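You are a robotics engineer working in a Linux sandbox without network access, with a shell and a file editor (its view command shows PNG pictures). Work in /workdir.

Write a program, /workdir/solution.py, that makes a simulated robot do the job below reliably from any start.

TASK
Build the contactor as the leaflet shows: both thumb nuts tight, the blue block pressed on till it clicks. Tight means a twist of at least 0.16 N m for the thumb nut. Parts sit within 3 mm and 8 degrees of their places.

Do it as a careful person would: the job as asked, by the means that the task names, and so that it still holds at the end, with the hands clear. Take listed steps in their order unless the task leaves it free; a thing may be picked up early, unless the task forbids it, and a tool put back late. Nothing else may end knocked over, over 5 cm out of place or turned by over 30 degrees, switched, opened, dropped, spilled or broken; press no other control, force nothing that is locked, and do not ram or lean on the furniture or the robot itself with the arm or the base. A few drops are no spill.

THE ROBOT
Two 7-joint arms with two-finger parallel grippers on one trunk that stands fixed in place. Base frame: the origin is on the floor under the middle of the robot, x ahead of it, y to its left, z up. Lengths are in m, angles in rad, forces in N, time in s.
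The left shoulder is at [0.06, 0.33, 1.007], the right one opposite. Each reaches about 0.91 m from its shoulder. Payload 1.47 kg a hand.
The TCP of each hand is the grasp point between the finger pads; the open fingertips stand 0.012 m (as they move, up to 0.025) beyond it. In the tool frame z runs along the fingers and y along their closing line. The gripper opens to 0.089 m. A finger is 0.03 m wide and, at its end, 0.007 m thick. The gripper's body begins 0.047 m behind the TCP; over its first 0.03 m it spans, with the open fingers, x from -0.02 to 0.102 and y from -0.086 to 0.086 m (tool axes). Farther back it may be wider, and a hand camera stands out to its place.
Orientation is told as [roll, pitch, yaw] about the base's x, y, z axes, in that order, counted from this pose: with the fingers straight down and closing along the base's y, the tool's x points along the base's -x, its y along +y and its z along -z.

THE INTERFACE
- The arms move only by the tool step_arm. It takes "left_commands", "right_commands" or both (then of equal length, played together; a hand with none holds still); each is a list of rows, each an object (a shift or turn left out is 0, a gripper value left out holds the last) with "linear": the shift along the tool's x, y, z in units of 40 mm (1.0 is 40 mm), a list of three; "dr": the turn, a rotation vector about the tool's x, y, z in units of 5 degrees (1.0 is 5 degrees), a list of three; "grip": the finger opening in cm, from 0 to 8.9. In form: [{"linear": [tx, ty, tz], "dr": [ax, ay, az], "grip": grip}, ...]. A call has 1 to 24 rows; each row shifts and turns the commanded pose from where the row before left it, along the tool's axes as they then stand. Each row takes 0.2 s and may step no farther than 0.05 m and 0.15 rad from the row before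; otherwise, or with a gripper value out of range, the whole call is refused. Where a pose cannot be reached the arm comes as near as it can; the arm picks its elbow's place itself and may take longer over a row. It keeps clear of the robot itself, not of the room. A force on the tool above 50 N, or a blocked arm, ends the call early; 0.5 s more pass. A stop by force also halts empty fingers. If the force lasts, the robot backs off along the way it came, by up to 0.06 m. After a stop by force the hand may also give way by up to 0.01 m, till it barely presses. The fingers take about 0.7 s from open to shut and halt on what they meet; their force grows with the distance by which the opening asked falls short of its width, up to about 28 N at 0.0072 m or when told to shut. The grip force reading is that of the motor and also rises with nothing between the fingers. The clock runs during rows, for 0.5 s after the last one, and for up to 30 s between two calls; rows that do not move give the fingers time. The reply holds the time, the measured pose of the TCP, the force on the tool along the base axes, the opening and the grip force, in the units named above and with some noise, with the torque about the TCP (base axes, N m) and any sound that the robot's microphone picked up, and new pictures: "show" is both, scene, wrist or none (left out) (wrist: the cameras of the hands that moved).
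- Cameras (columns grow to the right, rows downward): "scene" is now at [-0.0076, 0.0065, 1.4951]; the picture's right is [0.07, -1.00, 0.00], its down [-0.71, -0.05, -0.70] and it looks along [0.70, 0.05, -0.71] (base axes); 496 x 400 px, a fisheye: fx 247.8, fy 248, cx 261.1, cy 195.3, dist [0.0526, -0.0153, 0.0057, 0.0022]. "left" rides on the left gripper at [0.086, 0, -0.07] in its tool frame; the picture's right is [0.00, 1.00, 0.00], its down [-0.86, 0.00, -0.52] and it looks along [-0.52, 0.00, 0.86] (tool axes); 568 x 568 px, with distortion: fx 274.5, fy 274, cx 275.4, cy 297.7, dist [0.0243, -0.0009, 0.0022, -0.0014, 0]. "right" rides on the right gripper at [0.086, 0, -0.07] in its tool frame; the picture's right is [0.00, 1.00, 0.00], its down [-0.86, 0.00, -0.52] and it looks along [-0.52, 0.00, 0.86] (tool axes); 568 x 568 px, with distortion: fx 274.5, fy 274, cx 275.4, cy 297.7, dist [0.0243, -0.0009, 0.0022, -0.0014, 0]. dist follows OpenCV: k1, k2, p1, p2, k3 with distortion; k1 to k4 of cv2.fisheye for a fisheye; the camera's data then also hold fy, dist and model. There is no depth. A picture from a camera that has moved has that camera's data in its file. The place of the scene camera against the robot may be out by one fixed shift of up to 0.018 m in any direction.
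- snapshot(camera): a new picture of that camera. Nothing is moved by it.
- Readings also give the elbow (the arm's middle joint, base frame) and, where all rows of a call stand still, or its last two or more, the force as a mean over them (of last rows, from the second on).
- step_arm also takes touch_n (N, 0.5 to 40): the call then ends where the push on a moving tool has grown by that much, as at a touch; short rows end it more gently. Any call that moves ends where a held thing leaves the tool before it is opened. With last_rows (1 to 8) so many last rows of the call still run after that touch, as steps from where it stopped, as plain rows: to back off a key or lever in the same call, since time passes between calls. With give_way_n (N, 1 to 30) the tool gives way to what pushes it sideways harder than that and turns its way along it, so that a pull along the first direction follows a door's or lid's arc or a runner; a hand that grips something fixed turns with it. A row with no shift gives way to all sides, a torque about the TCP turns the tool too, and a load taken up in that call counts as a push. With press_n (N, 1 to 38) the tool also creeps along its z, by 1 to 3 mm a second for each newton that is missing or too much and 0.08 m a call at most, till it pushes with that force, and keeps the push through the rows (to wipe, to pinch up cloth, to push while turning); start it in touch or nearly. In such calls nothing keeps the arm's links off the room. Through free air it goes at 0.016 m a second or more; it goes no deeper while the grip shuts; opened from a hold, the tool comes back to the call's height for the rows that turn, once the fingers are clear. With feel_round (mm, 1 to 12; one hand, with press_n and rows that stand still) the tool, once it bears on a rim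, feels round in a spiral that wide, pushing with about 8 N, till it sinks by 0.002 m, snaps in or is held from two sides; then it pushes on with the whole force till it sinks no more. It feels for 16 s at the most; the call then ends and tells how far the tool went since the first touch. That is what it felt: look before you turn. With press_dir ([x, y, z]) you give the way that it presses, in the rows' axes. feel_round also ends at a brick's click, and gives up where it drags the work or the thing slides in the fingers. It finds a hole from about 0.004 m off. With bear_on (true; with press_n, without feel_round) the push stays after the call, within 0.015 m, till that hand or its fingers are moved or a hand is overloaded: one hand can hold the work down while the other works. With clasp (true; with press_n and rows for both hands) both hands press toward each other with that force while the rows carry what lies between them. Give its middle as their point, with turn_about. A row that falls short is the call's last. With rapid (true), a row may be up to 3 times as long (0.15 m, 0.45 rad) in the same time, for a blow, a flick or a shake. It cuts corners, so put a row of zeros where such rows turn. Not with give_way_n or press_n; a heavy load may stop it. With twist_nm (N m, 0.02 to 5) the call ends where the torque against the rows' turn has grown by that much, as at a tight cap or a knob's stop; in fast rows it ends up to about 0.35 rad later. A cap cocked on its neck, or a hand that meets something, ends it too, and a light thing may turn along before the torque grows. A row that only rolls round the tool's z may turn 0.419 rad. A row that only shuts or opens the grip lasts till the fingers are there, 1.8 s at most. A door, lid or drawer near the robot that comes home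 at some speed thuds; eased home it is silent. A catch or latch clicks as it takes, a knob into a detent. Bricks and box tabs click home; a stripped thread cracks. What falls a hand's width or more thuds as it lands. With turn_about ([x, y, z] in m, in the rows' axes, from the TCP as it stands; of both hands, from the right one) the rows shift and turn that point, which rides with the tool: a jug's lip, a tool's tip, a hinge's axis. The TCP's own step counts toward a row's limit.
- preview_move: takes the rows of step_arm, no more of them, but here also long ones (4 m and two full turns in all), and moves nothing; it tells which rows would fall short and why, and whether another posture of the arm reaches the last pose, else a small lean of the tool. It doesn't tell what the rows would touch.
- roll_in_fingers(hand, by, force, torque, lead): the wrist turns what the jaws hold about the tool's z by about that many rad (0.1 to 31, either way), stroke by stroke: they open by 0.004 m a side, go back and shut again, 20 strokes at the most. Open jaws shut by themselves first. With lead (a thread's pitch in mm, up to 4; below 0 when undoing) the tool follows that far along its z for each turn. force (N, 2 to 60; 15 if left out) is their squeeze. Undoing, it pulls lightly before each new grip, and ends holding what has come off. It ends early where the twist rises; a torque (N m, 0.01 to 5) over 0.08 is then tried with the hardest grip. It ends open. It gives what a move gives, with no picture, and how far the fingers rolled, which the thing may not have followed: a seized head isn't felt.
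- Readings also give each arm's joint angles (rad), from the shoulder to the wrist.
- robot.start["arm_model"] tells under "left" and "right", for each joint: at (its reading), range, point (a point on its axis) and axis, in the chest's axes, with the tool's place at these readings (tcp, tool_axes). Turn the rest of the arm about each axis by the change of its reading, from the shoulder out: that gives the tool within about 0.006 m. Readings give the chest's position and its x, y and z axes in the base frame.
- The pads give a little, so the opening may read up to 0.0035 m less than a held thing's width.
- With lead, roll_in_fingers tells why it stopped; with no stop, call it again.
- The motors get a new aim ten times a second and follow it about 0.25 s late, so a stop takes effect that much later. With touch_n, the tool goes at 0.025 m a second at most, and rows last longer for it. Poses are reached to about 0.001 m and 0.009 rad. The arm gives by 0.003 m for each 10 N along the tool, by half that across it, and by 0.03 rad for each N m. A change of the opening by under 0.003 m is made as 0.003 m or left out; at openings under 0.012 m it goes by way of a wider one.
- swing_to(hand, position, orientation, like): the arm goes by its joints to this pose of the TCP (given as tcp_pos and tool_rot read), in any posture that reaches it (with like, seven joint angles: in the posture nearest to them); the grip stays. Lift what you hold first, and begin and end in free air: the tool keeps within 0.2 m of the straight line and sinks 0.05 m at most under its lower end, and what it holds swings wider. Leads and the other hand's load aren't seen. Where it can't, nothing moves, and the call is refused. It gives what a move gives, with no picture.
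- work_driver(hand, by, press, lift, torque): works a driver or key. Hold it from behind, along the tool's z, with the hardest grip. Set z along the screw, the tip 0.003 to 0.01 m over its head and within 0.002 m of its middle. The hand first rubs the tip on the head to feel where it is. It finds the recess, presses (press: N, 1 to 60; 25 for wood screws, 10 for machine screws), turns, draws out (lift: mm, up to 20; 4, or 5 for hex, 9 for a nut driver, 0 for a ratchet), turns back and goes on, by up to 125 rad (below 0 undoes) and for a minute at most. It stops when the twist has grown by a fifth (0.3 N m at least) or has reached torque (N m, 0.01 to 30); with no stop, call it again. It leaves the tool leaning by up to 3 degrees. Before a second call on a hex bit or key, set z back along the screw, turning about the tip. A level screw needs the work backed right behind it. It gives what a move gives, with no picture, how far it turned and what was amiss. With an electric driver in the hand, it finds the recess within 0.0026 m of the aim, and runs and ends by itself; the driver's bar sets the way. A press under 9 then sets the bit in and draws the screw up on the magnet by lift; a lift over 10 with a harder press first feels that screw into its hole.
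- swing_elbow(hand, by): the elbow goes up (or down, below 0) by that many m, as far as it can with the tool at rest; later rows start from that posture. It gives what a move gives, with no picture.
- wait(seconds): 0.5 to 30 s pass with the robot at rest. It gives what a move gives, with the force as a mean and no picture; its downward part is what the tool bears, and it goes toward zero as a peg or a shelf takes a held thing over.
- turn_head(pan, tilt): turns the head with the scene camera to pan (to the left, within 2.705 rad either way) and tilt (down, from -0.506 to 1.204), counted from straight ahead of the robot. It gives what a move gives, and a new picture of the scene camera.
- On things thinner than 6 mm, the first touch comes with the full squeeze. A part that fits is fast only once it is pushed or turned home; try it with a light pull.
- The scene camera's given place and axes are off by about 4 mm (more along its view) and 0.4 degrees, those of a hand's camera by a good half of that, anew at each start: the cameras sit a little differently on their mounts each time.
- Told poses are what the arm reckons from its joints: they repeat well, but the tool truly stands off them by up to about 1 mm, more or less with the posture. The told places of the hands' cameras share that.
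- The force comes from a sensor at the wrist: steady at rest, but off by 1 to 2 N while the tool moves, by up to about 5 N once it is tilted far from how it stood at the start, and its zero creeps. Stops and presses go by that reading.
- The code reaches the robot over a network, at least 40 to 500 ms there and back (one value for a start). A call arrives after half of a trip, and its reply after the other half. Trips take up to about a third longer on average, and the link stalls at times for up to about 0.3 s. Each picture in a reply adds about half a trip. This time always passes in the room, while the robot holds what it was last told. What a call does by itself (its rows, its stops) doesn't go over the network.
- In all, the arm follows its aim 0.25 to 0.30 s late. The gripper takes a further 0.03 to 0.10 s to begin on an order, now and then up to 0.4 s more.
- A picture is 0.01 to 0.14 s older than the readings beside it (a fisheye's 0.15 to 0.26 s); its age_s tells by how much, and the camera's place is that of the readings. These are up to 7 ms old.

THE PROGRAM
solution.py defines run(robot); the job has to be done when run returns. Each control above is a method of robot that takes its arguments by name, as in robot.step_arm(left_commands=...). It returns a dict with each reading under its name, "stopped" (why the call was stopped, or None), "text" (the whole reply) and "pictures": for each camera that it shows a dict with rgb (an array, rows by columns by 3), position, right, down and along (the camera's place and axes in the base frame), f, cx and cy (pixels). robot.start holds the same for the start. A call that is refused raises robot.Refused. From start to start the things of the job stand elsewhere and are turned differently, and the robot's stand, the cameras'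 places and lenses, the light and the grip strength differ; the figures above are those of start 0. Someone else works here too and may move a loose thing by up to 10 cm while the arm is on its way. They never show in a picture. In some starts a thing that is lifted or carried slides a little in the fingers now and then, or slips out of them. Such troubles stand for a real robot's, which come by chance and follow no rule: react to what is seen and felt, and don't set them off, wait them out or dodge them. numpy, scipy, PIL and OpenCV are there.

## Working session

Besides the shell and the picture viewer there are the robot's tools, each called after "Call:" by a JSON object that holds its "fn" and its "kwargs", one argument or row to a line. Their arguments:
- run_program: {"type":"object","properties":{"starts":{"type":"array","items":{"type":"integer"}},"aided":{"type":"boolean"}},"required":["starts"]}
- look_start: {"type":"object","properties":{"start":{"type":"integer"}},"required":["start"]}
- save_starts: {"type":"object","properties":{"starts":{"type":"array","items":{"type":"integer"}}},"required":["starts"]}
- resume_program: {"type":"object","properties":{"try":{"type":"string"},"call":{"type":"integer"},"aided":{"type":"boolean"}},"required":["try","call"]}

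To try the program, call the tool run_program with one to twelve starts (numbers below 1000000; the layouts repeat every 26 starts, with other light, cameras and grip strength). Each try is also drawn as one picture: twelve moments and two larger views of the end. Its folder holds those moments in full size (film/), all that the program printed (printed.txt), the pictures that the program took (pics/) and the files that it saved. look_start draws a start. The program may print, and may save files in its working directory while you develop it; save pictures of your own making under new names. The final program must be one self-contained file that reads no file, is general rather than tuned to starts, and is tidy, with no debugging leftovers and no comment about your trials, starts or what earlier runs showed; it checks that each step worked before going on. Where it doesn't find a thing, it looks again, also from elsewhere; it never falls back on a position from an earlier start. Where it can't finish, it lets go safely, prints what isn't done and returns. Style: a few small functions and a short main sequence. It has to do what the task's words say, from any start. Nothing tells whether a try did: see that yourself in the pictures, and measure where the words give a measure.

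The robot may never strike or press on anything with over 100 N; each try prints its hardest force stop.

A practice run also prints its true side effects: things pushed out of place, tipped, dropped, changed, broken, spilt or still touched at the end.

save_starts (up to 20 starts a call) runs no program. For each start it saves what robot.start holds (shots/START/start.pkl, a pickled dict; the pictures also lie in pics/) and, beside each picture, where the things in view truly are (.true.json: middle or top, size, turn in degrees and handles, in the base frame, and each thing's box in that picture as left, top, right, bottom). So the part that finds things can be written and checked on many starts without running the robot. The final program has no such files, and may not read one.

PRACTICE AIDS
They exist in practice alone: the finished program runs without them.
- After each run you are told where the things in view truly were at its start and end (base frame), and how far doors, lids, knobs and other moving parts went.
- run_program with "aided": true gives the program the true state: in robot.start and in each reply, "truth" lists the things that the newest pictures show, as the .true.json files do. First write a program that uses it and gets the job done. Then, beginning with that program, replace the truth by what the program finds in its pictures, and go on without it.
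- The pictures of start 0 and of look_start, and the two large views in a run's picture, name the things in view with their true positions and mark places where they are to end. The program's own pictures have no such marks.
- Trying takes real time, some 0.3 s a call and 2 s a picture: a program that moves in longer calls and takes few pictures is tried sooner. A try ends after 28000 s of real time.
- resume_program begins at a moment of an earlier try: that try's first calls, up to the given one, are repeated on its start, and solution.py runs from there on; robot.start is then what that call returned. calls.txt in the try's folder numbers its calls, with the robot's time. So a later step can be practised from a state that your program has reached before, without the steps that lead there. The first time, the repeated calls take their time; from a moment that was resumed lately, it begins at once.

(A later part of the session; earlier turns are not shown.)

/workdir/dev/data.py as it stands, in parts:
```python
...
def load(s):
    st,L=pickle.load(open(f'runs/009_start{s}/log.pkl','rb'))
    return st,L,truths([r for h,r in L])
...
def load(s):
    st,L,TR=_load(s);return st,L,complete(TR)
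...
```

Call:
{"fn": "run_program", "kwargs": {
  "starts": [310,311,312,313,314,315,316,317,318,319,320,321]
}}

```text
start 310: the program ran to its end; ended at 1924 s after 789 calls; force stops 0; side effects: none; picture: runs/032_start310/film.png
truly, at the start (base frame, m): contactor base middle [0.76, -0.01, 0.804], turned -71.0 degrees; buffer pad middle [0.594, 0.195, 0.752], turned -88.0 degrees; magnet core middle [0.669, 0.198, 0.766], turned -88.0 degrees; contactor coil middle [0.604, 0.326, 0.76], turned -88.0 degrees; return spring middle [0.69, 0.304, 0.77], turned -88.0 degrees; armature carrier middle [0.753, 0.237, 0.774], turned -88.0 degrees; contactor housing middle [0.835, 0.3, 0.788], turned -88.0 degrees; copper terminal middle [0.594, -0.176, 0.754], turned 81.0 degrees; copper terminal middle [0.678, -0.19, 0.754], turned -99.0 degrees; contact bridge middle [0.749, -0.202, 0.752], turned -99.0 degrees; copper terminal middle [0.586, -0.226, 0.754], turned 81.0 degrees; copper terminal middle [0.67, -0.239, 0.754], turned -99.0 degrees; contact bridge middle [0.74, -0.251, 0.752], turned -99.0 degrees; copper terminal middle [0.578, -0.275, 0.754], turned 81.0 degrees; copper terminal middle [0.662, -0.289, 0.754], turned -99.0 degrees; contact bridge middle [0.732, -0.3, 0.752], turned -99.0 degrees
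truly, at the end (base frame, m): contactor base middle [0.617, 0.008, 0.804], turned -90.0 degrees; armature carrier middle [0.617, 0.008, 0.82], turned -90.0 degrees; contactor housing middle [0.617, 0.009, 0.786], turned -90.0 degrees; copper terminal middle [0.592, 0.043, 0.824], turned 91.0 degrees; copper terminal middle [0.641, 0.043, 0.824], turned -89.0 degrees; copper terminal middle [0.592, 0.008, 0.824], turned 91.0 degrees; arc cover middle [0.617, 0.009, 0.839], turned -90.0 degrees; auxiliary block middle [0.617, 0.009, 0.87], turned -90.0 degrees; kitting board middle [0.706, -0.306, 0.744], turned -99.0 degrees; kitting board middle [0.717, 0.265, 0.751], turned -88.0 degrees
The contactor is built: both nuts are tight and the block has clicked on.

start 311: the program ran to its end; ended at 2192 s after 854 calls; force stops 0; side effects: none; picture: runs/032_start311/film.png
truly, at the start (base frame, m): contactor base middle [0.79, -0.001, 0.804], turned -102.0 degrees; buffer pad middle [0.578, 0.193, 0.752], turned -88.0 degrees; magnet core middle [0.653, 0.195, 0.766], turned -88.0 degrees; contactor coil middle [0.589, 0.323, 0.76], turned -88.0 degrees; return spring middle [0.673, 0.351, 0.77], turned -88.0 degrees; return spring middle [0.674, 0.301, 0.77], turned -88.0 degrees; armature carrier middle [0.737, 0.232, 0.774], turned -88.0 degrees; contactor housing middle [0.82, 0.295, 0.788], turned -88.0 degrees; copper terminal middle [0.592, -0.157, 0.754], turned 87.0 degrees; copper terminal middle [0.676, -0.162, 0.754], turned -93.0 degrees; contact bridge middle [0.748, -0.166, 0.752], turned -93.0 degrees; copper terminal middle [0.589, -0.207, 0.754], turned 87.0 degrees; copper terminal middle [0.673, -0.212, 0.754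], turned -93.0 degrees; contact bridge middle [0.745, -0.216, 0.752], turned -93.0 degrees; copper terminal middle [0.586, -0.257, 0.754], turned 87.0 degrees; copper terminal middle [0.671, -0.262, 0.754], turned -93.0 degrees
truly, at the end (base frame, m): contactor base middle [0.616, 0.009, 0.804], turned -90.0 degrees; armature carrier middle [0.617, 0.009, 0.82], turned -90.0 degrees; contactor housing middle [0.617, 0.01, 0.786], turned -90.0 degrees; copper terminal middle [0.593, 0.043, 0.824], turned 90.0 degrees; copper terminal middle [0.642, 0.044, 0.824], turned -90.0 degrees; copper terminal middle [0.593, 0.01, 0.824], turned 90.0 degrees; copper terminal middle [0.642, 0.01, 0.824], turned -90.0 degrees; copper terminal middle [0.642, -0.024, 0.824], turned -90.0 degrees; arc cover middle [0.617, 0.01, 0.839], turned 90.0 degrees; thumb nut middle [0.616, 0.071, 0.861], turned -107.0 degrees; thumb nut middle [0.616, -0.053, 0.861], turned -111.0 degrees; auxiliary block middle [0.617, 0.01, 0.87], turned -90.0 degrees; kitting board middle [0.701, 0.261, 0.751], turned -88.0 degrees; kitting board middle [0.717, -0.275, 0.744], turned -93.0 degrees; leaflet middle [1.04, -0.092, 0.873], turned -94.0 degrees
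The contactor is built: both nuts are tight and the block has clicked on.

start 312: the program ran to its end; ended at 2232 s after 1009 calls; force stops 0; side effects: none; picture: runs/032_start312/film.png
truly, at the start (base frame, m): contactor base middle [0.739, 0.01, 0.804], turned -92.0 degrees; buffer pad middle [0.599, 0.22, 0.752], turned -81.0 degrees; magnet core middle [0.673, 0.232, 0.766], turned -81.0 degrees; contactor coil middle [0.593, 0.35, 0.76], turned -81.0 degrees; return spring middle [0.673, 0.389, 0.77], turned -81.0 degrees; armature carrier middle [0.751, 0.281, 0.774], turned -81.0 degrees; contactor housing middle [0.825, 0.354, 0.788], turned -81.0 degrees; copper terminal middle [0.59, -0.225, 0.754], turned 97.0 degrees; copper terminal middle [0.674, -0.215, 0.754], turned -83.0 degrees; contact bridge middle [0.745, -0.207, 0.752], turned -83.0 degrees; copper terminal middle [0.596, -0.275, 0.754], turned 97.0 degrees; copper terminal middle [0.68, -0.265, 0.754], turned -83.0 degrees; contact bridge middle [0.751, -0.256, 0.752], turned -83.0 degrees; copper terminal middle [0.602, -0.325, 0.754], turned 97.0 degrees; copper terminal middle [0.686, -0.314, 0.754], turned -83.0 degrees; contact bridge middle [0.757, -0.306, 0.752], turned -83.0 degrees
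truly, at the end (base frame, m): contactor base middle [0.618, 0.004, 0.804], turned -91.0 degrees; armature carrier middle [0.618, 0.004, 0.82], turned -92.0 degrees; contactor housing middle [0.617, 0.003, 0.786], turned -91.0 degrees; copper terminal middle [0.594, 0.038, 0.824], turned 89.0 degrees; arc cover middle [0.618, 0.003, 0.839], turned -91.0 degrees; auxiliary block middle [0.618, 0.003, 0.87], turned -91.0 degrees; kitting board middle [0.712, 0.304, 0.751], turned -81.0 degrees; kitting board middle [0.734, -0.319, 0.744], turned -83.0 degrees
The contactor is built: both nuts are tight and the block has clicked on.

start 313: the program ran to its end; ended at 1838 s after 774 calls; force stops 0; side effects: none; picture: runs/032_start313/film.png
truly, at the start (base frame, m): contactor base middle [0.731, 0.033, 0.804], turned -54.0 degrees; buffer pad middle [0.578, 0.271, 0.752], turned -101.0 degrees; magnet core middle [0.652, 0.256, 0.766], turned -101.0 degrees; contactor coil middle [0.618, 0.395, 0.76], turned -101.0 degrees; return spring middle [0.707, 0.403, 0.77], turned -101.0 degrees; armature carrier middle [0.742, 0.274, 0.774], turned -101.0 degrees; contactor housing middle [0.837, 0.316, 0.788], turned -101.0 degrees; copper terminal middle [0.576, -0.248, 0.754], turned 103.0 degrees; copper terminal middle [0.659, -0.229, 0.754], turned -77.0 degrees; contact bridge middle [0.729, -0.213, 0.752], turned -77.0 degrees; copper terminal middle [0.587, -0.297, 0.754], turned 103.0 degrees; copper terminal middle [0.67, -0.278, 0.754], turned -77.0 degrees; contact bridge middle [0.74, -0.262, 0.752], turned -77.0 degrees; copper terminal middle [0.598, -0.345, 0.754], turned 103.0 degrees; copper terminal middle [0.681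, -0.327, 0.754], turned -77.0 degrees; contact bridge middle [0.751, -0.311, 0.752], turned -77.0 degrees
truly, at the end (base frame, m): contactor base middle [0.615, 0.011, 0.804], turned -90.0 degrees; armature carrier middle [0.616, 0.011, 0.82], turned -90.0 degrees; contactor housing middle [0.615, 0.012, 0.786], turned -90.0 degrees; copper terminal middle [0.59, 0.046, 0.824], turned 90.0 degrees; copper terminal middle [0.639, 0.046, 0.824], turned -90.0 degrees; copper terminal middle [0.64, 0.011, 0.824], turned -90.0 degrees; copper terminal middle [0.64, -0.022, 0.824], turned -89.0 degrees; arc cover middle [0.615, 0.012, 0.839], turned -89.0 degrees; thumb nut middle [0.615, 0.073, 0.861], turned -84.0 degrees; thumb nut middle [0.615, -0.051, 0.861], turned -87.0 degrees; auxiliary block middle [0.615, 0.012, 0.87], turned -89.0 degrees; kitting board middle [0.714, 0.31, 0.751], turned -101.0 degrees; kitting board middle [0.729, -0.326, 0.744], turned -77.0 degrees
The contactor is built: both nuts are tight and the block has clicked on.

start 314: the program ran to its end; ended at 1770 s after 723 calls; force stops 0; side effects: none; picture: runs/032_start314/film.png
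truly, at the start (base frame, m): contactor base middle [0.718, -0.009, 0.804], turned -63.0 degrees; buffer pad middle [0.611, 0.178, 0.752], turned -79.0 degrees; magnet core middle [0.685, 0.191, 0.766], turned -79.0 degrees; contactor coil middle [0.602, 0.308, 0.76], turned -79.0 degrees; armature carrier middle [0.762, 0.241, 0.774], turned -79.0 degrees; contactor housing middle [0.835, 0.316, 0.788], turned -79.0 degrees; copper terminal middle [0.556, -0.175, 0.754], turned 93.0 degrees; copper terminal middle [0.64, -0.171, 0.754], turned -87.0 degrees; contact bridge middle [0.712, -0.167, 0.752], turned -87.0 degrees; copper terminal middle [0.558, -0.225, 0.754], turned 93.0 degrees; copper terminal middle [0.643, -0.221, 0.754], turned -87.0 degrees; contact bridge middle [0.714, -0.217, 0.752], turned -87.0 degrees; copper terminal middle [0.561, -0.275, 0.754], turned 93.0 degrees; copper terminal middle [0.645, -0.271, 0.754], turned -87.0 degrees; contact bridge middle [0.717, -0.267, 0.752], turned -87.0 degrees; arc cover middle [0.812, -0.273, 0.769], turned -87.0 degrees
truly, at the end (base frame, m): contactor base middle [0.616, 0.008, 0.804], turned -90.0 degrees; armature carrier middle [0.616, 0.009, 0.82], turned -90.0 degrees; contactor housing middle [0.616, 0.008, 0.786], turned -90.0 degrees; copper terminal middle [0.592, 0.042, 0.824], turned 90.0 degrees; copper terminal middle [0.641, 0.042, 0.824], turned -90.0 degrees; contact bridge middle [0.616, 0.043, 0.838], turned -90.0 degrees; copper terminal middle [0.592, 0.008, 0.824], turned 90.0 degrees; copper terminal middle [0.641, 0.008, 0.824], turned -90.0 degrees; copper terminal middle [0.641, -0.026, 0.824], turned -90.0 degrees; arc cover middle [0.616, 0.008, 0.839], turned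 -90.0 degrees; thumb nut middle [0.616, 0.07, 0.861], turned -106.0 degrees; thumb nut middle [0.616, -0.054, 0.861], turned -99.0 degrees; auxiliary block middle [0.616, 0.008, 0.87], turned -90.0 degrees; kitting board middle [0.722, 0.265, 0.751], turned -79.0 degrees; kitting board middle [0.692, -0.278, 0.744], turned -87.0 degrees
The contactor is built: both nuts are tight and the block has clicked on.

start 315: the program ran to its end; ended at 1846 s after 786 calls; force stops 0; side effects: none; picture: runs/032_start315/film.png
truly, at the start (base frame, m): contactor base middle [0.761, 0.0, 0.804], turned -92.0 degrees; buffer pad middle [0.584, 0.196, 0.752], turned -90.0 degrees; magnet core middle [0.659, 0.196, 0.766], turned -90.0 degrees; contactor coil middle [0.599, 0.326, 0.76], turned -90.0 degrees; return spring middle [0.684, 0.301, 0.77], turned -90.0 degrees; armature carrier middle [0.744, 0.231, 0.774], turned -90.0 degrees; contactor housing middle [0.829, 0.291, 0.788], turned -90.0 degrees; copper terminal middle [0.574, -0.16, 0.754], turned 90.0 degrees; copper terminal middle [0.658, -0.16, 0.754], turned -90.0 degrees; contact bridge middle [0.73, -0.16, 0.752], turned -90.0 degrees; copper terminal middle [0.574, -0.21, 0.754], turned 90.0 degrees; copper terminal middle [0.658, -0.21, 0.754], turned -90.0 degrees; contact bridge middle [0.73, -0.21, 0.752], turned -90.0 degrees; copper terminal middle [0.574, -0.26, 0.754], turned 90.0 degrees; copper terminal middle [0.658, -0.26, 0.754], turned -90.0 degrees; contact bridge middle [0.73, -0.26, 0.752], turned -90.0 degrees
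truly, at the end (base frame, m): contactor base middle [0.615, 0.01, 0.804], turned -90.0 degrees; armature carrier middle [0.615, 0.011, 0.82], turned -90.0 degrees; contactor housing middle [0.615, 0.011, 0.786], turned -90.0 degrees; copper terminal middle [0.59, 0.044, 0.824], turned 90.0 degrees; copper terminal middle [0.639, 0.045, 0.824], turned -90.0 degrees; copper terminal middle [0.59, 0.01, 0.824], turned 91.0 degrees; copper terminal middle [0.639, 0.011, 0.824], turned -89.0 degrees; arc cover middle [0.615, 0.011, 0.839], turned -90.0 degrees; thumb nut middle [0.615, 0.072, 0.861], turned -102.0 degrees; thumb nut middle [0.615, -0.052, 0.861], turned -97.0 degrees; auxiliary block middle [0.615, 0.011, 0.87], turned -90.0 degrees; kitting board middle [0.705, -0.27, 0.744], turned -90.0 degrees; kitting board middle [0.709, 0.261, 0.751], turned -90.0 degrees
The contactor is built: both nuts are tight and the block has clicked on.

start 316: the program ran to its end; ended at 2115 s after 956 calls; force stops 0; side effects: none; picture: runs/032_start316/film.png
truly, at the start (base frame, m): contactor base middle [0.74, -0.011, 0.804], turned -75.0 degrees; buffer pad middle [0.583, 0.228, 0.752], turned -97.0 degrees; magnet core middle [0.657, 0.219, 0.766], turned -97.0 degrees; contactor coil middle [0.614, 0.355, 0.76], turned -97.0 degrees; return spring middle [0.695, 0.32, 0.77], turned -97.0 degrees; armature carrier middle [0.746, 0.243, 0.774], turned -97.0 degrees; contactor housing middle [0.838, 0.291, 0.788], turned -97.0 degrees; copper terminal middle [0.568, -0.191, 0.754], turned 87.0 degrees; copper terminal middle [0.652, -0.196, 0.754], turned -93.0 degrees; contact bridge middle [0.724, -0.2, 0.752], turned -93.0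 degrees; copper terminal middle [0.565, -0.241, 0.754], turned 87.0 degrees; copper terminal middle [0.649, -0.246, 0.754], turned -93.0 degrees; contact bridge middle [0.721, -0.25, 0.752], turned -93.0 degrees; copper terminal middle [0.562, -0.291, 0.754], turned 87.0 degrees; copper terminal middle [0.646, -0.296, 0.754], turned -93.0 degrees; contact bridge middle [0.718, -0.3, 0.752], turned -93.0 degrees
truly, at the end (base frame, m): contactor base middle [0.615, 0.009, 0.804], turned -90.0 degrees; armature carrier middle [0.615, 0.009, 0.82], turned -90.0 degrees; contactor housing middle [0.614, 0.009, 0.786], turned -90.0 degrees; copper terminal middle [0.589, 0.042, 0.824], turned 91.0 degrees; copper terminal middle [0.639, 0.042, 0.824], turned -89.0 degrees; copper terminal middle [0.59, 0.009, 0.824], turned 90.0 degrees; copper terminal middle [0.639, 0.009, 0.824], turned -90.0 degrees; copper terminal middle [0.639, -0.025, 0.824], turned -90.0 degrees; arc cover middle [0.615, 0.009, 0.839], turned -89.0 degrees; thumb nut middle [0.615, 0.071, 0.861], turned -112.0 degrees; thumb nut middle [0.615, -0.053, 0.861], turned -107.0 degrees; auxiliary block middle [0.615, 0.009, 0.87], turned -89.0 degrees; kitting board middle [0.715, 0.277, 0.751], turned -97.0 degrees; kitting board middle [0.692, -0.309, 0.744], turned -93.0 degrees
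The contactor is built: both nuts are tight and the block has clicked on.

start 317: the program ran to its end; ended at 1898 s after 754 calls; force stops 0; side effects: none; picture: runs/032_start317/film.png
truly, at the start (base frame, m): contactor base middle [0.717, -0.002, 0.804], turned -84.0 degrees; buffer pad middle [0.627, 0.188, 0.752], turned -78.0 degrees; magnet core middle [0.701, 0.203, 0.766], turned -78.0 degrees; contactor coil middle [0.615, 0.318, 0.76], turned -78.0 degrees; return spring middle [0.693, 0.36, 0.77], turned -78.0 degrees; return spring middle [0.703, 0.311, 0.77], turned -78.0 degrees; armature carrier middle [0.777, 0.255, 0.774], turned -78.0 degrees; contactor housing middle [0.847, 0.331, 0.788], turned -78.0 degrees; copper terminal middle [0.578, -0.19, 0.754], turned 90.0 degrees; copper terminal middle [0.662, -0.191, 0.754], turned -90.0 degrees; contact bridge middle [0.734, -0.191, 0.752], turned -90.0 degrees; copper terminal middle [0.577, -0.24, 0.754], turned 90.0 degrees; copper terminal middle [0.662, -0.241, 0.754], turned -90.0 degrees; contact bridge middle [0.733, -0.241, 0.752], turned -90.0 degrees; copper terminal middle [0.577, -0.29, 0.754], turned 90.0 degrees; copper terminal middle [0.661, -0.291, 0.754], turned -90.0 degrees
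truly, at the end (base frame, m): contactor base middle [0.615, 0.008, 0.804], turned -90.0 degrees; armature carrier middle [0.615, 0.009, 0.82], turned -90.0 degrees; contactor housing middle [0.615, 0.008, 0.786], turned -90.0 degrees; copper terminal middle [0.591, 0.042, 0.824], turned 91.0 degrees; copper terminal middle [0.639, 0.043, 0.824], turned -90.0 degrees; copper terminal middle [0.591, 0.008, 0.824], turned 90.0 degrees; arc cover middle [0.615, 0.009, 0.839], turned -89.0 degrees; thumb nut middle [0.615, 0.07, 0.861], turned -103.0 degrees; thumb nut middle [0.615, -0.054, 0.861], turned -95.0 degrees; auxiliary block middle [0.615, 0.009, 0.87], turned -89.0 degrees; kitting board middle [0.708, -0.301, 0.744], turned -90.0 degrees; kitting board middle [0.736, 0.277, 0.751], turned -78.0 degrees
The contactor is built: both nuts are tight and the block has clicked on.

start 318: the program ran to its end; ended at 1732 s after 729 calls; force stops 0; side effects: none; picture: runs/032_start318/film.png
truly, at the start (base frame, m): contactor base middle [0.761, -0.03, 0.804], turned -107.0 degrees; buffer pad middle [0.589, 0.278, 0.752], turned -104.0 degrees; magnet core middle [0.662, 0.26, 0.766], turned -104.0 degrees; contactor coil middle [0.635, 0.401, 0.76], turned -104.0 degrees; return spring middle [0.724, 0.404, 0.77], turned -104.0 degrees; return spring middle [0.712, 0.356, 0.77], turned -104.0 degrees; armature carrier middle [0.753, 0.273, 0.774], turned -104.0 degrees; contactor housing middle [0.85, 0.311, 0.788], turned -104.0 degrees; copper terminal middle [0.584, -0.193, 0.754], turned 85.0 degrees; copper terminal middle [0.668, -0.201, 0.754], turned -95.0 degrees; contact bridge middle [0.739, -0.208, 0.752],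 turned -95.0 degrees; copper terminal middle [0.579, -0.243, 0.754], turned 85.0 degrees; copper terminal middle [0.663, -0.251, 0.754], turned -95.0 degrees; contact bridge middle [0.735, -0.258, 0.752], turned -95.0 degrees; copper terminal middle [0.575, -0.293, 0.754], turned 85.0 degrees; copper terminal middle [0.659, -0.301, 0.754], turned -95.0 degrees
truly, at the end (base frame, m): contactor base middle [0.615, 0.01, 0.804], turned -90.0 degrees; armature carrier middle [0.615, 0.01, 0.82], turned -90.0 degrees; contactor housing middle [0.615, 0.01, 0.786], turned -89.0 degrees; copper terminal middle [0.589, 0.044, 0.824], turned 91.0 degrees; copper terminal middle [0.639, 0.044, 0.824], turned -89.0 degrees; copper terminal middle [0.59, 0.01, 0.824], turned 91.0 degrees; arc cover middle [0.614, 0.01, 0.839], turned -90.0 degrees; thumb nut middle [0.615, 0.072, 0.861], turned -107.0 degrees; thumb nut middle [0.615, -0.052, 0.861], turned -109.0 degrees; auxiliary block middle [0.614, 0.01, 0.87], turned -90.0 degrees; kitting board middle [0.704, -0.315, 0.744], turned -95.0 degrees; kitting board middle [0.726, 0.311, 0.751], turned -104.0 degrees
The contactor is built: both nuts are tight and the block has clicked on.

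start 319: the program ran to its end; ended at 2306 s after 849 calls; force stops 0; side effects: none; picture: runs/032_start319/film.png
truly, at the start (base frame, m): contactor base middle [0.726, 0.0, 0.804], turned -83.0 degrees; buffer pad middle [0.598, 0.263, 0.752], turned -98.0 degrees; magnet core middle [0.672, 0.253, 0.766], turned -98.0 degrees; contactor coil middle [0.63, 0.39, 0.76], turned -98.0 degrees; return spring middle [0.717, 0.404, 0.77], turned -98.0 degrees; return spring middle [0.711, 0.354, 0.77], turned -98.0 degrees; armature carrier middle [0.761, 0.277, 0.774], turned -98.0 degrees; contactor housing middle [0.853, 0.325, 0.788], turned -98.0 degrees; copper terminal middle [0.595, -0.185, 0.754], turned 87.0 degrees; copper terminal middle [0.679, -0.189, 0.754], turned -93.0 degrees; contact bridge middle [0.751, -0.192, 0.752], turned -93.0 degrees; copper terminal middle [0.592, -0.235, 0.754], turned 87.0 degrees; copper terminal middle [0.677, -0.239, 0.754], turned -93.0 degrees; contact bridge middle [0.748, -0.242, 0.752], turned -93.0 degrees; copper terminal middle [0.59, -0.285, 0.754], turned 87.0 degrees; copper terminal middle [0.674, -0.289, 0.754], turned -93.0 degrees
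truly, at the end (base frame, m): contactor base middle [0.616, 0.008, 0.804], turned -90.0 degrees; armature carrier middle [0.615, 0.008, 0.82], turned -90.0 degrees; contactor housing middle [0.615, 0.008, 0.786], turned -90.0 degrees; copper terminal middle [0.591, 0.042, 0.824], turned 90.0 degrees; copper terminal middle [0.641, 0.042, 0.824], turned -90.0 degrees; copper terminal middle [0.591, 0.008, 0.824], turned 90.0 degrees; copper terminal middle [0.641, 0.007, 0.824], turned -90.0 degrees; copper terminal middle [0.64, -0.026, 0.824], turned -90.0 degrees; arc cover middle [0.616, 0.008, 0.839], turned -89.0 degrees; thumb nut middle [0.615, 0.07, 0.861], turned -107.0 degrees; thumb nut middle [0.616, -0.054, 0.861], turned -100.0 degrees; auxiliary block middle [0.616, 0.008, 0.87], turned -90.0 degrees; kitting board middle [0.73, 0.311, 0.751], turned -98.0 degrees; kitting board middle [0.72, -0.301, 0.744], turned -93.0 degrees
The contactor is built: both nuts are tight and the block has clicked on.

start 320: the program ran to its end; ended at 1904 s after 850 calls; force stops 0; side effects: none; picture: runs/032_start320/film.png
truly, at the start (base frame, m): contactor base middle [0.734, -0.011, 0.804], turned -68.0 degrees; buffer pad middle [0.587, 0.203, 0.752], turned -89.0 degrees; magnet core middle [0.662, 0.204, 0.766], turned -89.0 degrees; contactor coil middle [0.601, 0.333, 0.76], turned -89.0 degrees; return spring middle [0.685, 0.359, 0.77], turned -89.0 degrees; return spring middle [0.686, 0.309, 0.77], turned -89.0 degrees; armature carrier middle [0.747, 0.24, 0.774], turned -89.0 degrees; contactor housing middle [0.831, 0.301, 0.788], turned -89.0 degrees; copper terminal middle [0.6, -0.203, 0.754], turned 86.0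 degrees; copper terminal middle [0.684, -0.209, 0.754], turned -94.0 degrees; contact bridge middle [0.756, -0.214, 0.752], turned -94.0 degrees; copper terminal middle [0.597, -0.253, 0.754], turned 86.0 degrees; copper terminal middle [0.681, -0.259, 0.754], turned -94.0 degrees; contact bridge middle [0.753, -0.264, 0.752], turned -94.0 degrees; copper terminal middle [0.593, -0.303, 0.754], turned 86.0 degrees; copper terminal middle [0.678, -0.309, 0.754], turned -94.0 degrees
truly, at the end (base frame, m): contactor base middle [0.615, 0.008, 0.804], turned -89.0 degrees; armature carrier middle [0.615, 0.008, 0.82], turned -89.0 degrees; contactor housing middle [0.615, 0.009, 0.786], turned -89.0 degrees; copper terminal middle [0.59, 0.042, 0.824], turned 91.0 degrees; copper terminal middle [0.591, 0.008, 0.824], turned 91.0 degrees; arc cover middle [0.615, 0.009, 0.839], turned -89.0 degrees; thumb nut middle [0.614, 0.07, 0.861], turned -106.0 degrees; thumb nut middle [0.616, -0.054, 0.861], turned -102.0 degrees; auxiliary block middle [0.615, 0.009, 0.87], turned -89.0 degrees; kitting board middle [0.724, -0.322, 0.744], turned -94.0 degrees; kitting board middle [0.712, 0.27, 0.751], turned -89.0 degrees
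The contactor is built: both nuts are tight and the block has clicked on.

start 321: the program ran to its end; ended at 1937 s after 715 calls; force stops 0; side effects: none; picture: runs/032_start321/film.png
truly, at the start (base frame, m): contactor base middle [0.784, -0.032, 0.804], turned -89.0 degrees; buffer pad middle [0.568, 0.197, 0.752], turned -95.0 degrees; magnet core middle [0.642, 0.19, 0.766], turned -95.0 degrees; contactor coil middle [0.595, 0.325, 0.76], turned -95.0 degrees; return spring middle [0.682, 0.342, 0.77], turned -95.0 degrees; return spring middle [0.677, 0.293, 0.77], turned -95.0 degrees; armature carrier middle [0.73, 0.217, 0.774], turned -95.0 degrees; contactor housing middle [0.82, 0.269, 0.788], turned -95.0 degrees; copper terminal middle [0.575, -0.196, 0.754], turned 92.0 degrees; copper terminal middle [0.659, -0.192, 0.754], turned -88.0 degrees; contact bridge middle [0.731, -0.189, 0.752], turned -88.0 degrees; copper terminal middle [0.577, -0.246, 0.754], turned 92.0 degrees; copper terminal middle [0.661, -0.242, 0.754], turned -88.0 degrees; contact bridge middle [0.733, -0.239, 0.752], turned -88.0 degrees; copper terminal middle [0.579, -0.295, 0.754], turned 92.0 degrees; copper terminal middle [0.663, -0.292, 0.754], turned -88.0 degrees
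truly, at the end (base frame, m): contactor base middle [0.616, 0.01, 0.804], turned -90.0 degrees; armature carrier middle [0.616, 0.01, 0.82], turned -90.0 degrees; contactor housing middle [0.616, 0.01, 0.786], turned -90.0 degrees; copper terminal middle [0.592, 0.044, 0.824], turned 90.0 degrees; copper terminal middle [0.641, 0.045, 0.824], turned -90.0 degrees; copper terminal middle [0.592, 0.01, 0.824], turned 90.0 degrees; arc cover middle [0.616, 0.011, 0.839], turned -90.0 degrees; thumb nut middle [0.616, 0.072, 0.861], turned -104.0 degrees; thumb nut middle [0.616, -0.052, 0.861], turned -96.0 degrees; auxiliary block middle [0.616, 0.011, 0.87], turned -90.0 degrees; kitting board middle [0.71, -0.3, 0.744], turned -88.0 degrees; kitting board middle [0.698, 0.25, 0.751], turned -95.0 degrees
The contactor is built: both nuts are tight and the block has clicked on.
```

```bash
cd /workdir; md5sum solution.py; ls runs/032_start312 runs/032_start312/film; ls runs/032_start312/pics | tail -4; sed -n '1,3p;700,703p' runs/032_start312/calls.txt | cut -c1-250; grep -h roll_in runs/032_start31[02]/calls.txt | cut -c1-260; cat dev/mont.py; cat runs/032_start*/calls.txt | sed 's/[-0-9.]\+//g' | cut -c1-110 | sort | uniq -c | sort -rn | head -20
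```

```text
0adebe5d0ae7cca4b877f6c8675f2c86  solution.py
runs/032_start312:
calls.txt
film
film.png
pics
printed.txt
solution.py

runs/032_start312/film:
00_0s.png
01_54s.png
02_113s.png
03_212s.png
04_330s.png
05_521s.png
06_717s.png
07_939s.png
08_1157s.png
09_1425s.png
10_1757s.png
11_2232s.png
995_right.json
995_right.png
999_right.json
999_right.png
1 0.8 s step_arm
2 4.8 s swing_to
3 5.6 s step_arm
700 1411.5 s step_arm
701 1412.3 s step_arm
702 1413.5 s step_arm
703 1414.3 s step_arm
678 1517.1 s roll_in_fingers
683 1586.0 s roll_in_fingers
688 1609.0 s roll_in_fingers
741 1753.8 s roll_in_fingers
746 1823.8 s roll_in_fingers
751 1846.2 s roll_in_fingers
904 1826.9 s roll_in_fingers
909 1907.7 s roll_in_fingers
914 1936.5 s roll_in_fingers
948 2054.3 s roll_in_fingers
953 2123.2 s roll_in_fingers
958 2146.0 s roll_in_fingers
import sys,cv2,glob,numpy as np
# mont.py run scale cols crop n n n
run,sc,cols=sys.argv[1],float(sys.argv[2]),int(sys.argv[3]);c=[0,0,568,568] if sys.argv[4]=='-' else list(map(int,sys.argv[4].split(',')))
ims=[]
for n in sys.argv[5:]:
    f=glob.glob(f'/workdir/runs/{run}/pics/{int(n):03d}_*.png')[0];im=cv2.resize(cv2.imread(f)[c[1]:c[3],c[0]:c[2]],None,fx=sc,fy=sc,interpolation=cv2.INTER_CUBIC if sc>=1 else cv2.INTER_AREA)
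    cv2.putText(im,n,(3,14),0,.45,(0,255,255),1);ims.append(im)
while len(ims)%cols: ims.append(ims[0]*0)
cv2.imwrite('/workdir/pics/a.png',np.vstack([np.hstack(ims[i:i+cols]) for i in range(0,len(ims),cols)]))
   9375   s step_arm
    341   s swing_to
     72   s roll_in_fingers
```

```bash
cd /workdir && python - <<'E'
import cv2,glob,numpy as np
ims=[]
for d in sorted(glob.glob('runs/032_*')):
    f=sorted(glob.glob(d+'/pics/*.png'))[-1]
    im=cv2.imread(f)[40:330,110:450].copy();cv2.putText(im,d[-3:],(3,16),0,.55,(0,255,255),1);ims.append(im)
cv2.imwrite('pics/a.png',np.vstack([np.hstack(ims[i:i+4]) for i in range(0,12,4)]))
E
```

```text
(no output)
```

View /workdir/pics/a.png

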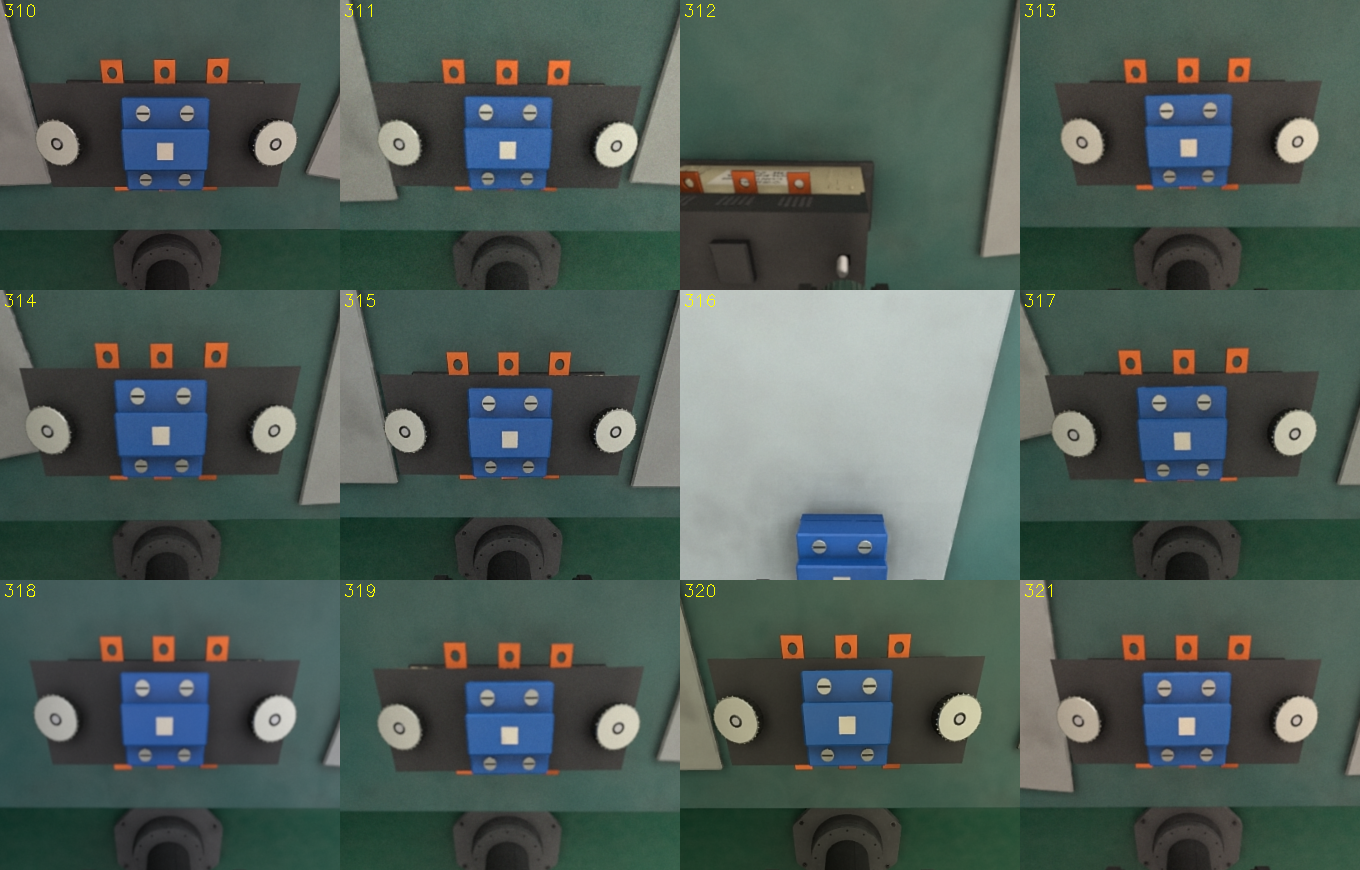

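View /workdir/runs/032_start312/film.png

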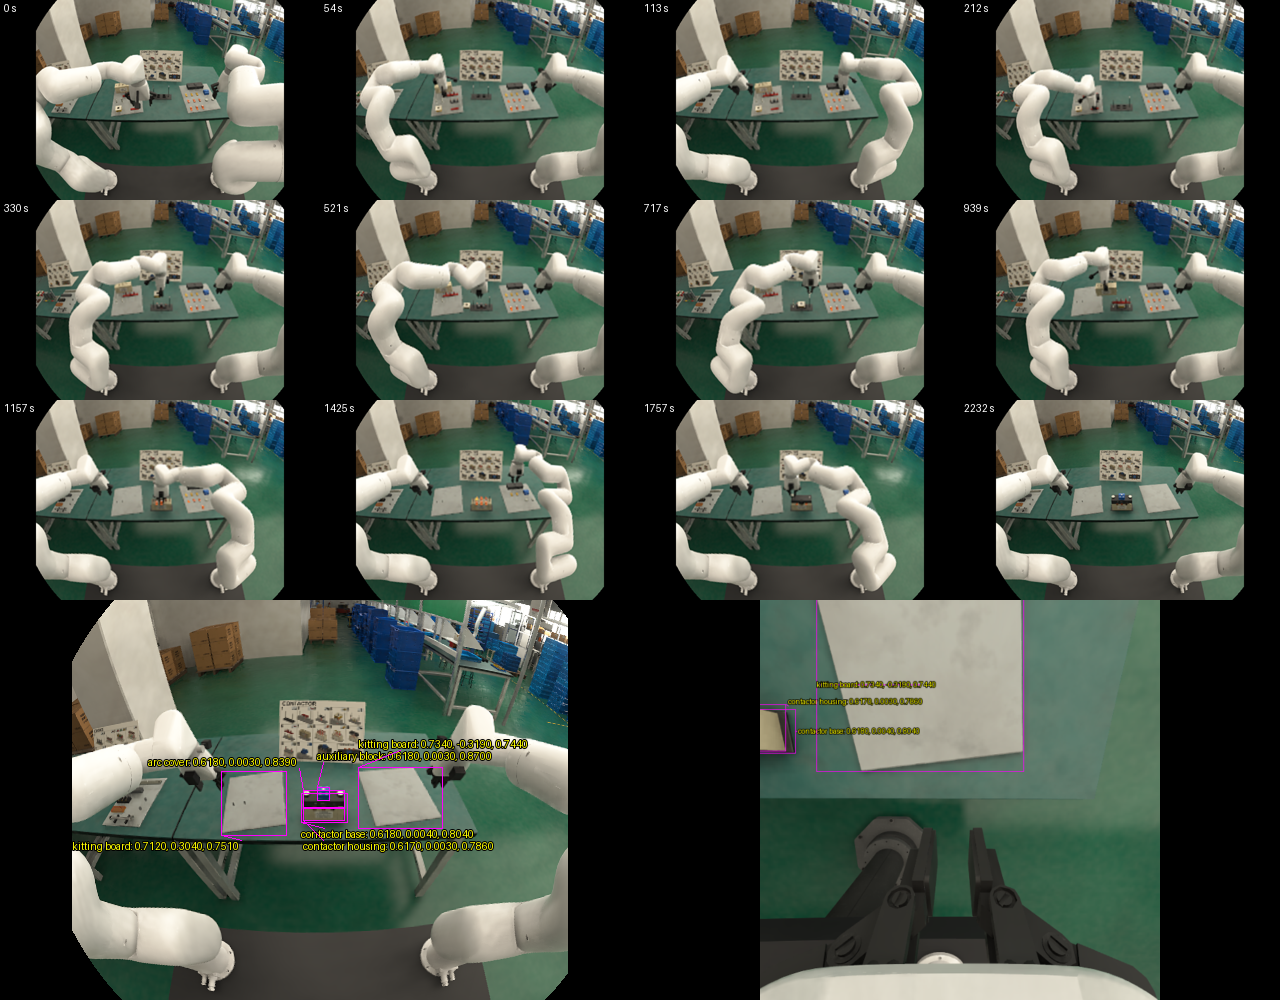

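```bash
cd /workdir && python - <<'E'
import cv2,glob,json,os,numpy as np
def tile(f,t,sc=.4):
    im=cv2.resize(cv2.imread(f)[60:460,84:484],(225,225),interpolation=cv2.INTER_AREA);cv2.putText(im,t+':'+os.path.basename(f)[:-4],(3,14),0,.42,(0,255,255),1);return im
rows=[];last=[]
for d in sorted(glob.glob('runs/032_*')):
    fs=sorted(glob.glob(d+'/pics/*.png'),key=lambda f:int(os.path.basename(f).split('_')[0]))
    P=np.array([json.load(open(f[:-3]+'json'))['position'] for f in fs])
    hit=[i for i in range(20,len(P)-2) if abs(P[i:i+3,2]-1.02).max()<.012 and abs(P[i,0]-.615)<.02 and abs(P[i,1]-.008)<.025 and abs(abs(P[i+1,1]-P[i+2,1])-.2)<.01 and abs(P[i-1,2]-1.02)>.004 or 0]
    hit=[i for i in range(20,len(P)-2) if abs(P[i:i+3,2]-1.02).max()<.012 and abs(P[i,0]-.615)<.02 and abs(P[i,1]-.008)<.025 and abs(abs(P[i+1,1]-P[i+2,1])-.2)<.01]
    hit=[i for i in hit if i-5 not in hit]
    print(d[-3:],len(fs),[os.path.basename(fs[i])[:-4] for i in hit])
    rows+=[np.hstack([tile(fs[i+k],d[-3:]) for k in(-2,-1,5)]) for i in hit]
    if d[-3:] in('312','316'): last.append(tile(fs[-1],d[-3:]))
rows.append(np.hstack(last+[last[0]*0]))
if len(rows)%2: rows.append(rows[0]*0)
cv2.imwrite('pics/a.png',np.vstack([np.hstack(rows[i:i+2]) for i in range(0,len(rows),2)]))
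E
```

```text
310 183 ['306_left']
311 174 []
312 238 ['184_left', '210_left', '251_left', '441_left', '809_right']
313 170 []
314 168 []
315 185 ['133_left']
316 210 ['182_left', '732_right', '890_right']
317 181 ['494_right']
318 181 ['465_right']
319 195 ['333_left', '496_right']
320 230 ['300_left', '485_right', '550_right', '588_right', '675_right']
321 168 []
```

View /workdir/pics/a.png

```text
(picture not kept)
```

```bash
cd /workdir; N=$(ls runs/032_start315/pics/*.png | sed 's/.*\///; s/_.*//' | awk '$1+0>=112 && $1+0<=200 {printf "%d ", $1}'); echo $N; python dev/mont.py 032_start315 .55 7 110,90,450,430 $N
```

```text
113 116 126 128 133 135 137 140 142 145 147 149 153 156 165 167 169 172 174 176 178 184 187 191 195 197
```

View /workdir/pics/a.png

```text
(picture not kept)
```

```bash
cd /workdir && md5sum solution.py runs/032_start3{10,21}/solution.py && cat runs/032_*/printed.txt | sort | uniq -c && grep -nE "say\(|mark\(|#D|open\(|truth|pickle" solution.py; wc -l solution.py
```

```text
0adebe5d0ae7cca4b877f6c8675f2c86  solution.py
0adebe5d0ae7cca4b877f6c8675f2c86  runs/032_start310/solution.py
0adebe5d0ae7cca4b877f6c8675f2c86  runs/032_start321/solution.py
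     12 The contactor is built: both nuts are tight and the block has clicked on.
1256 solution.py
```

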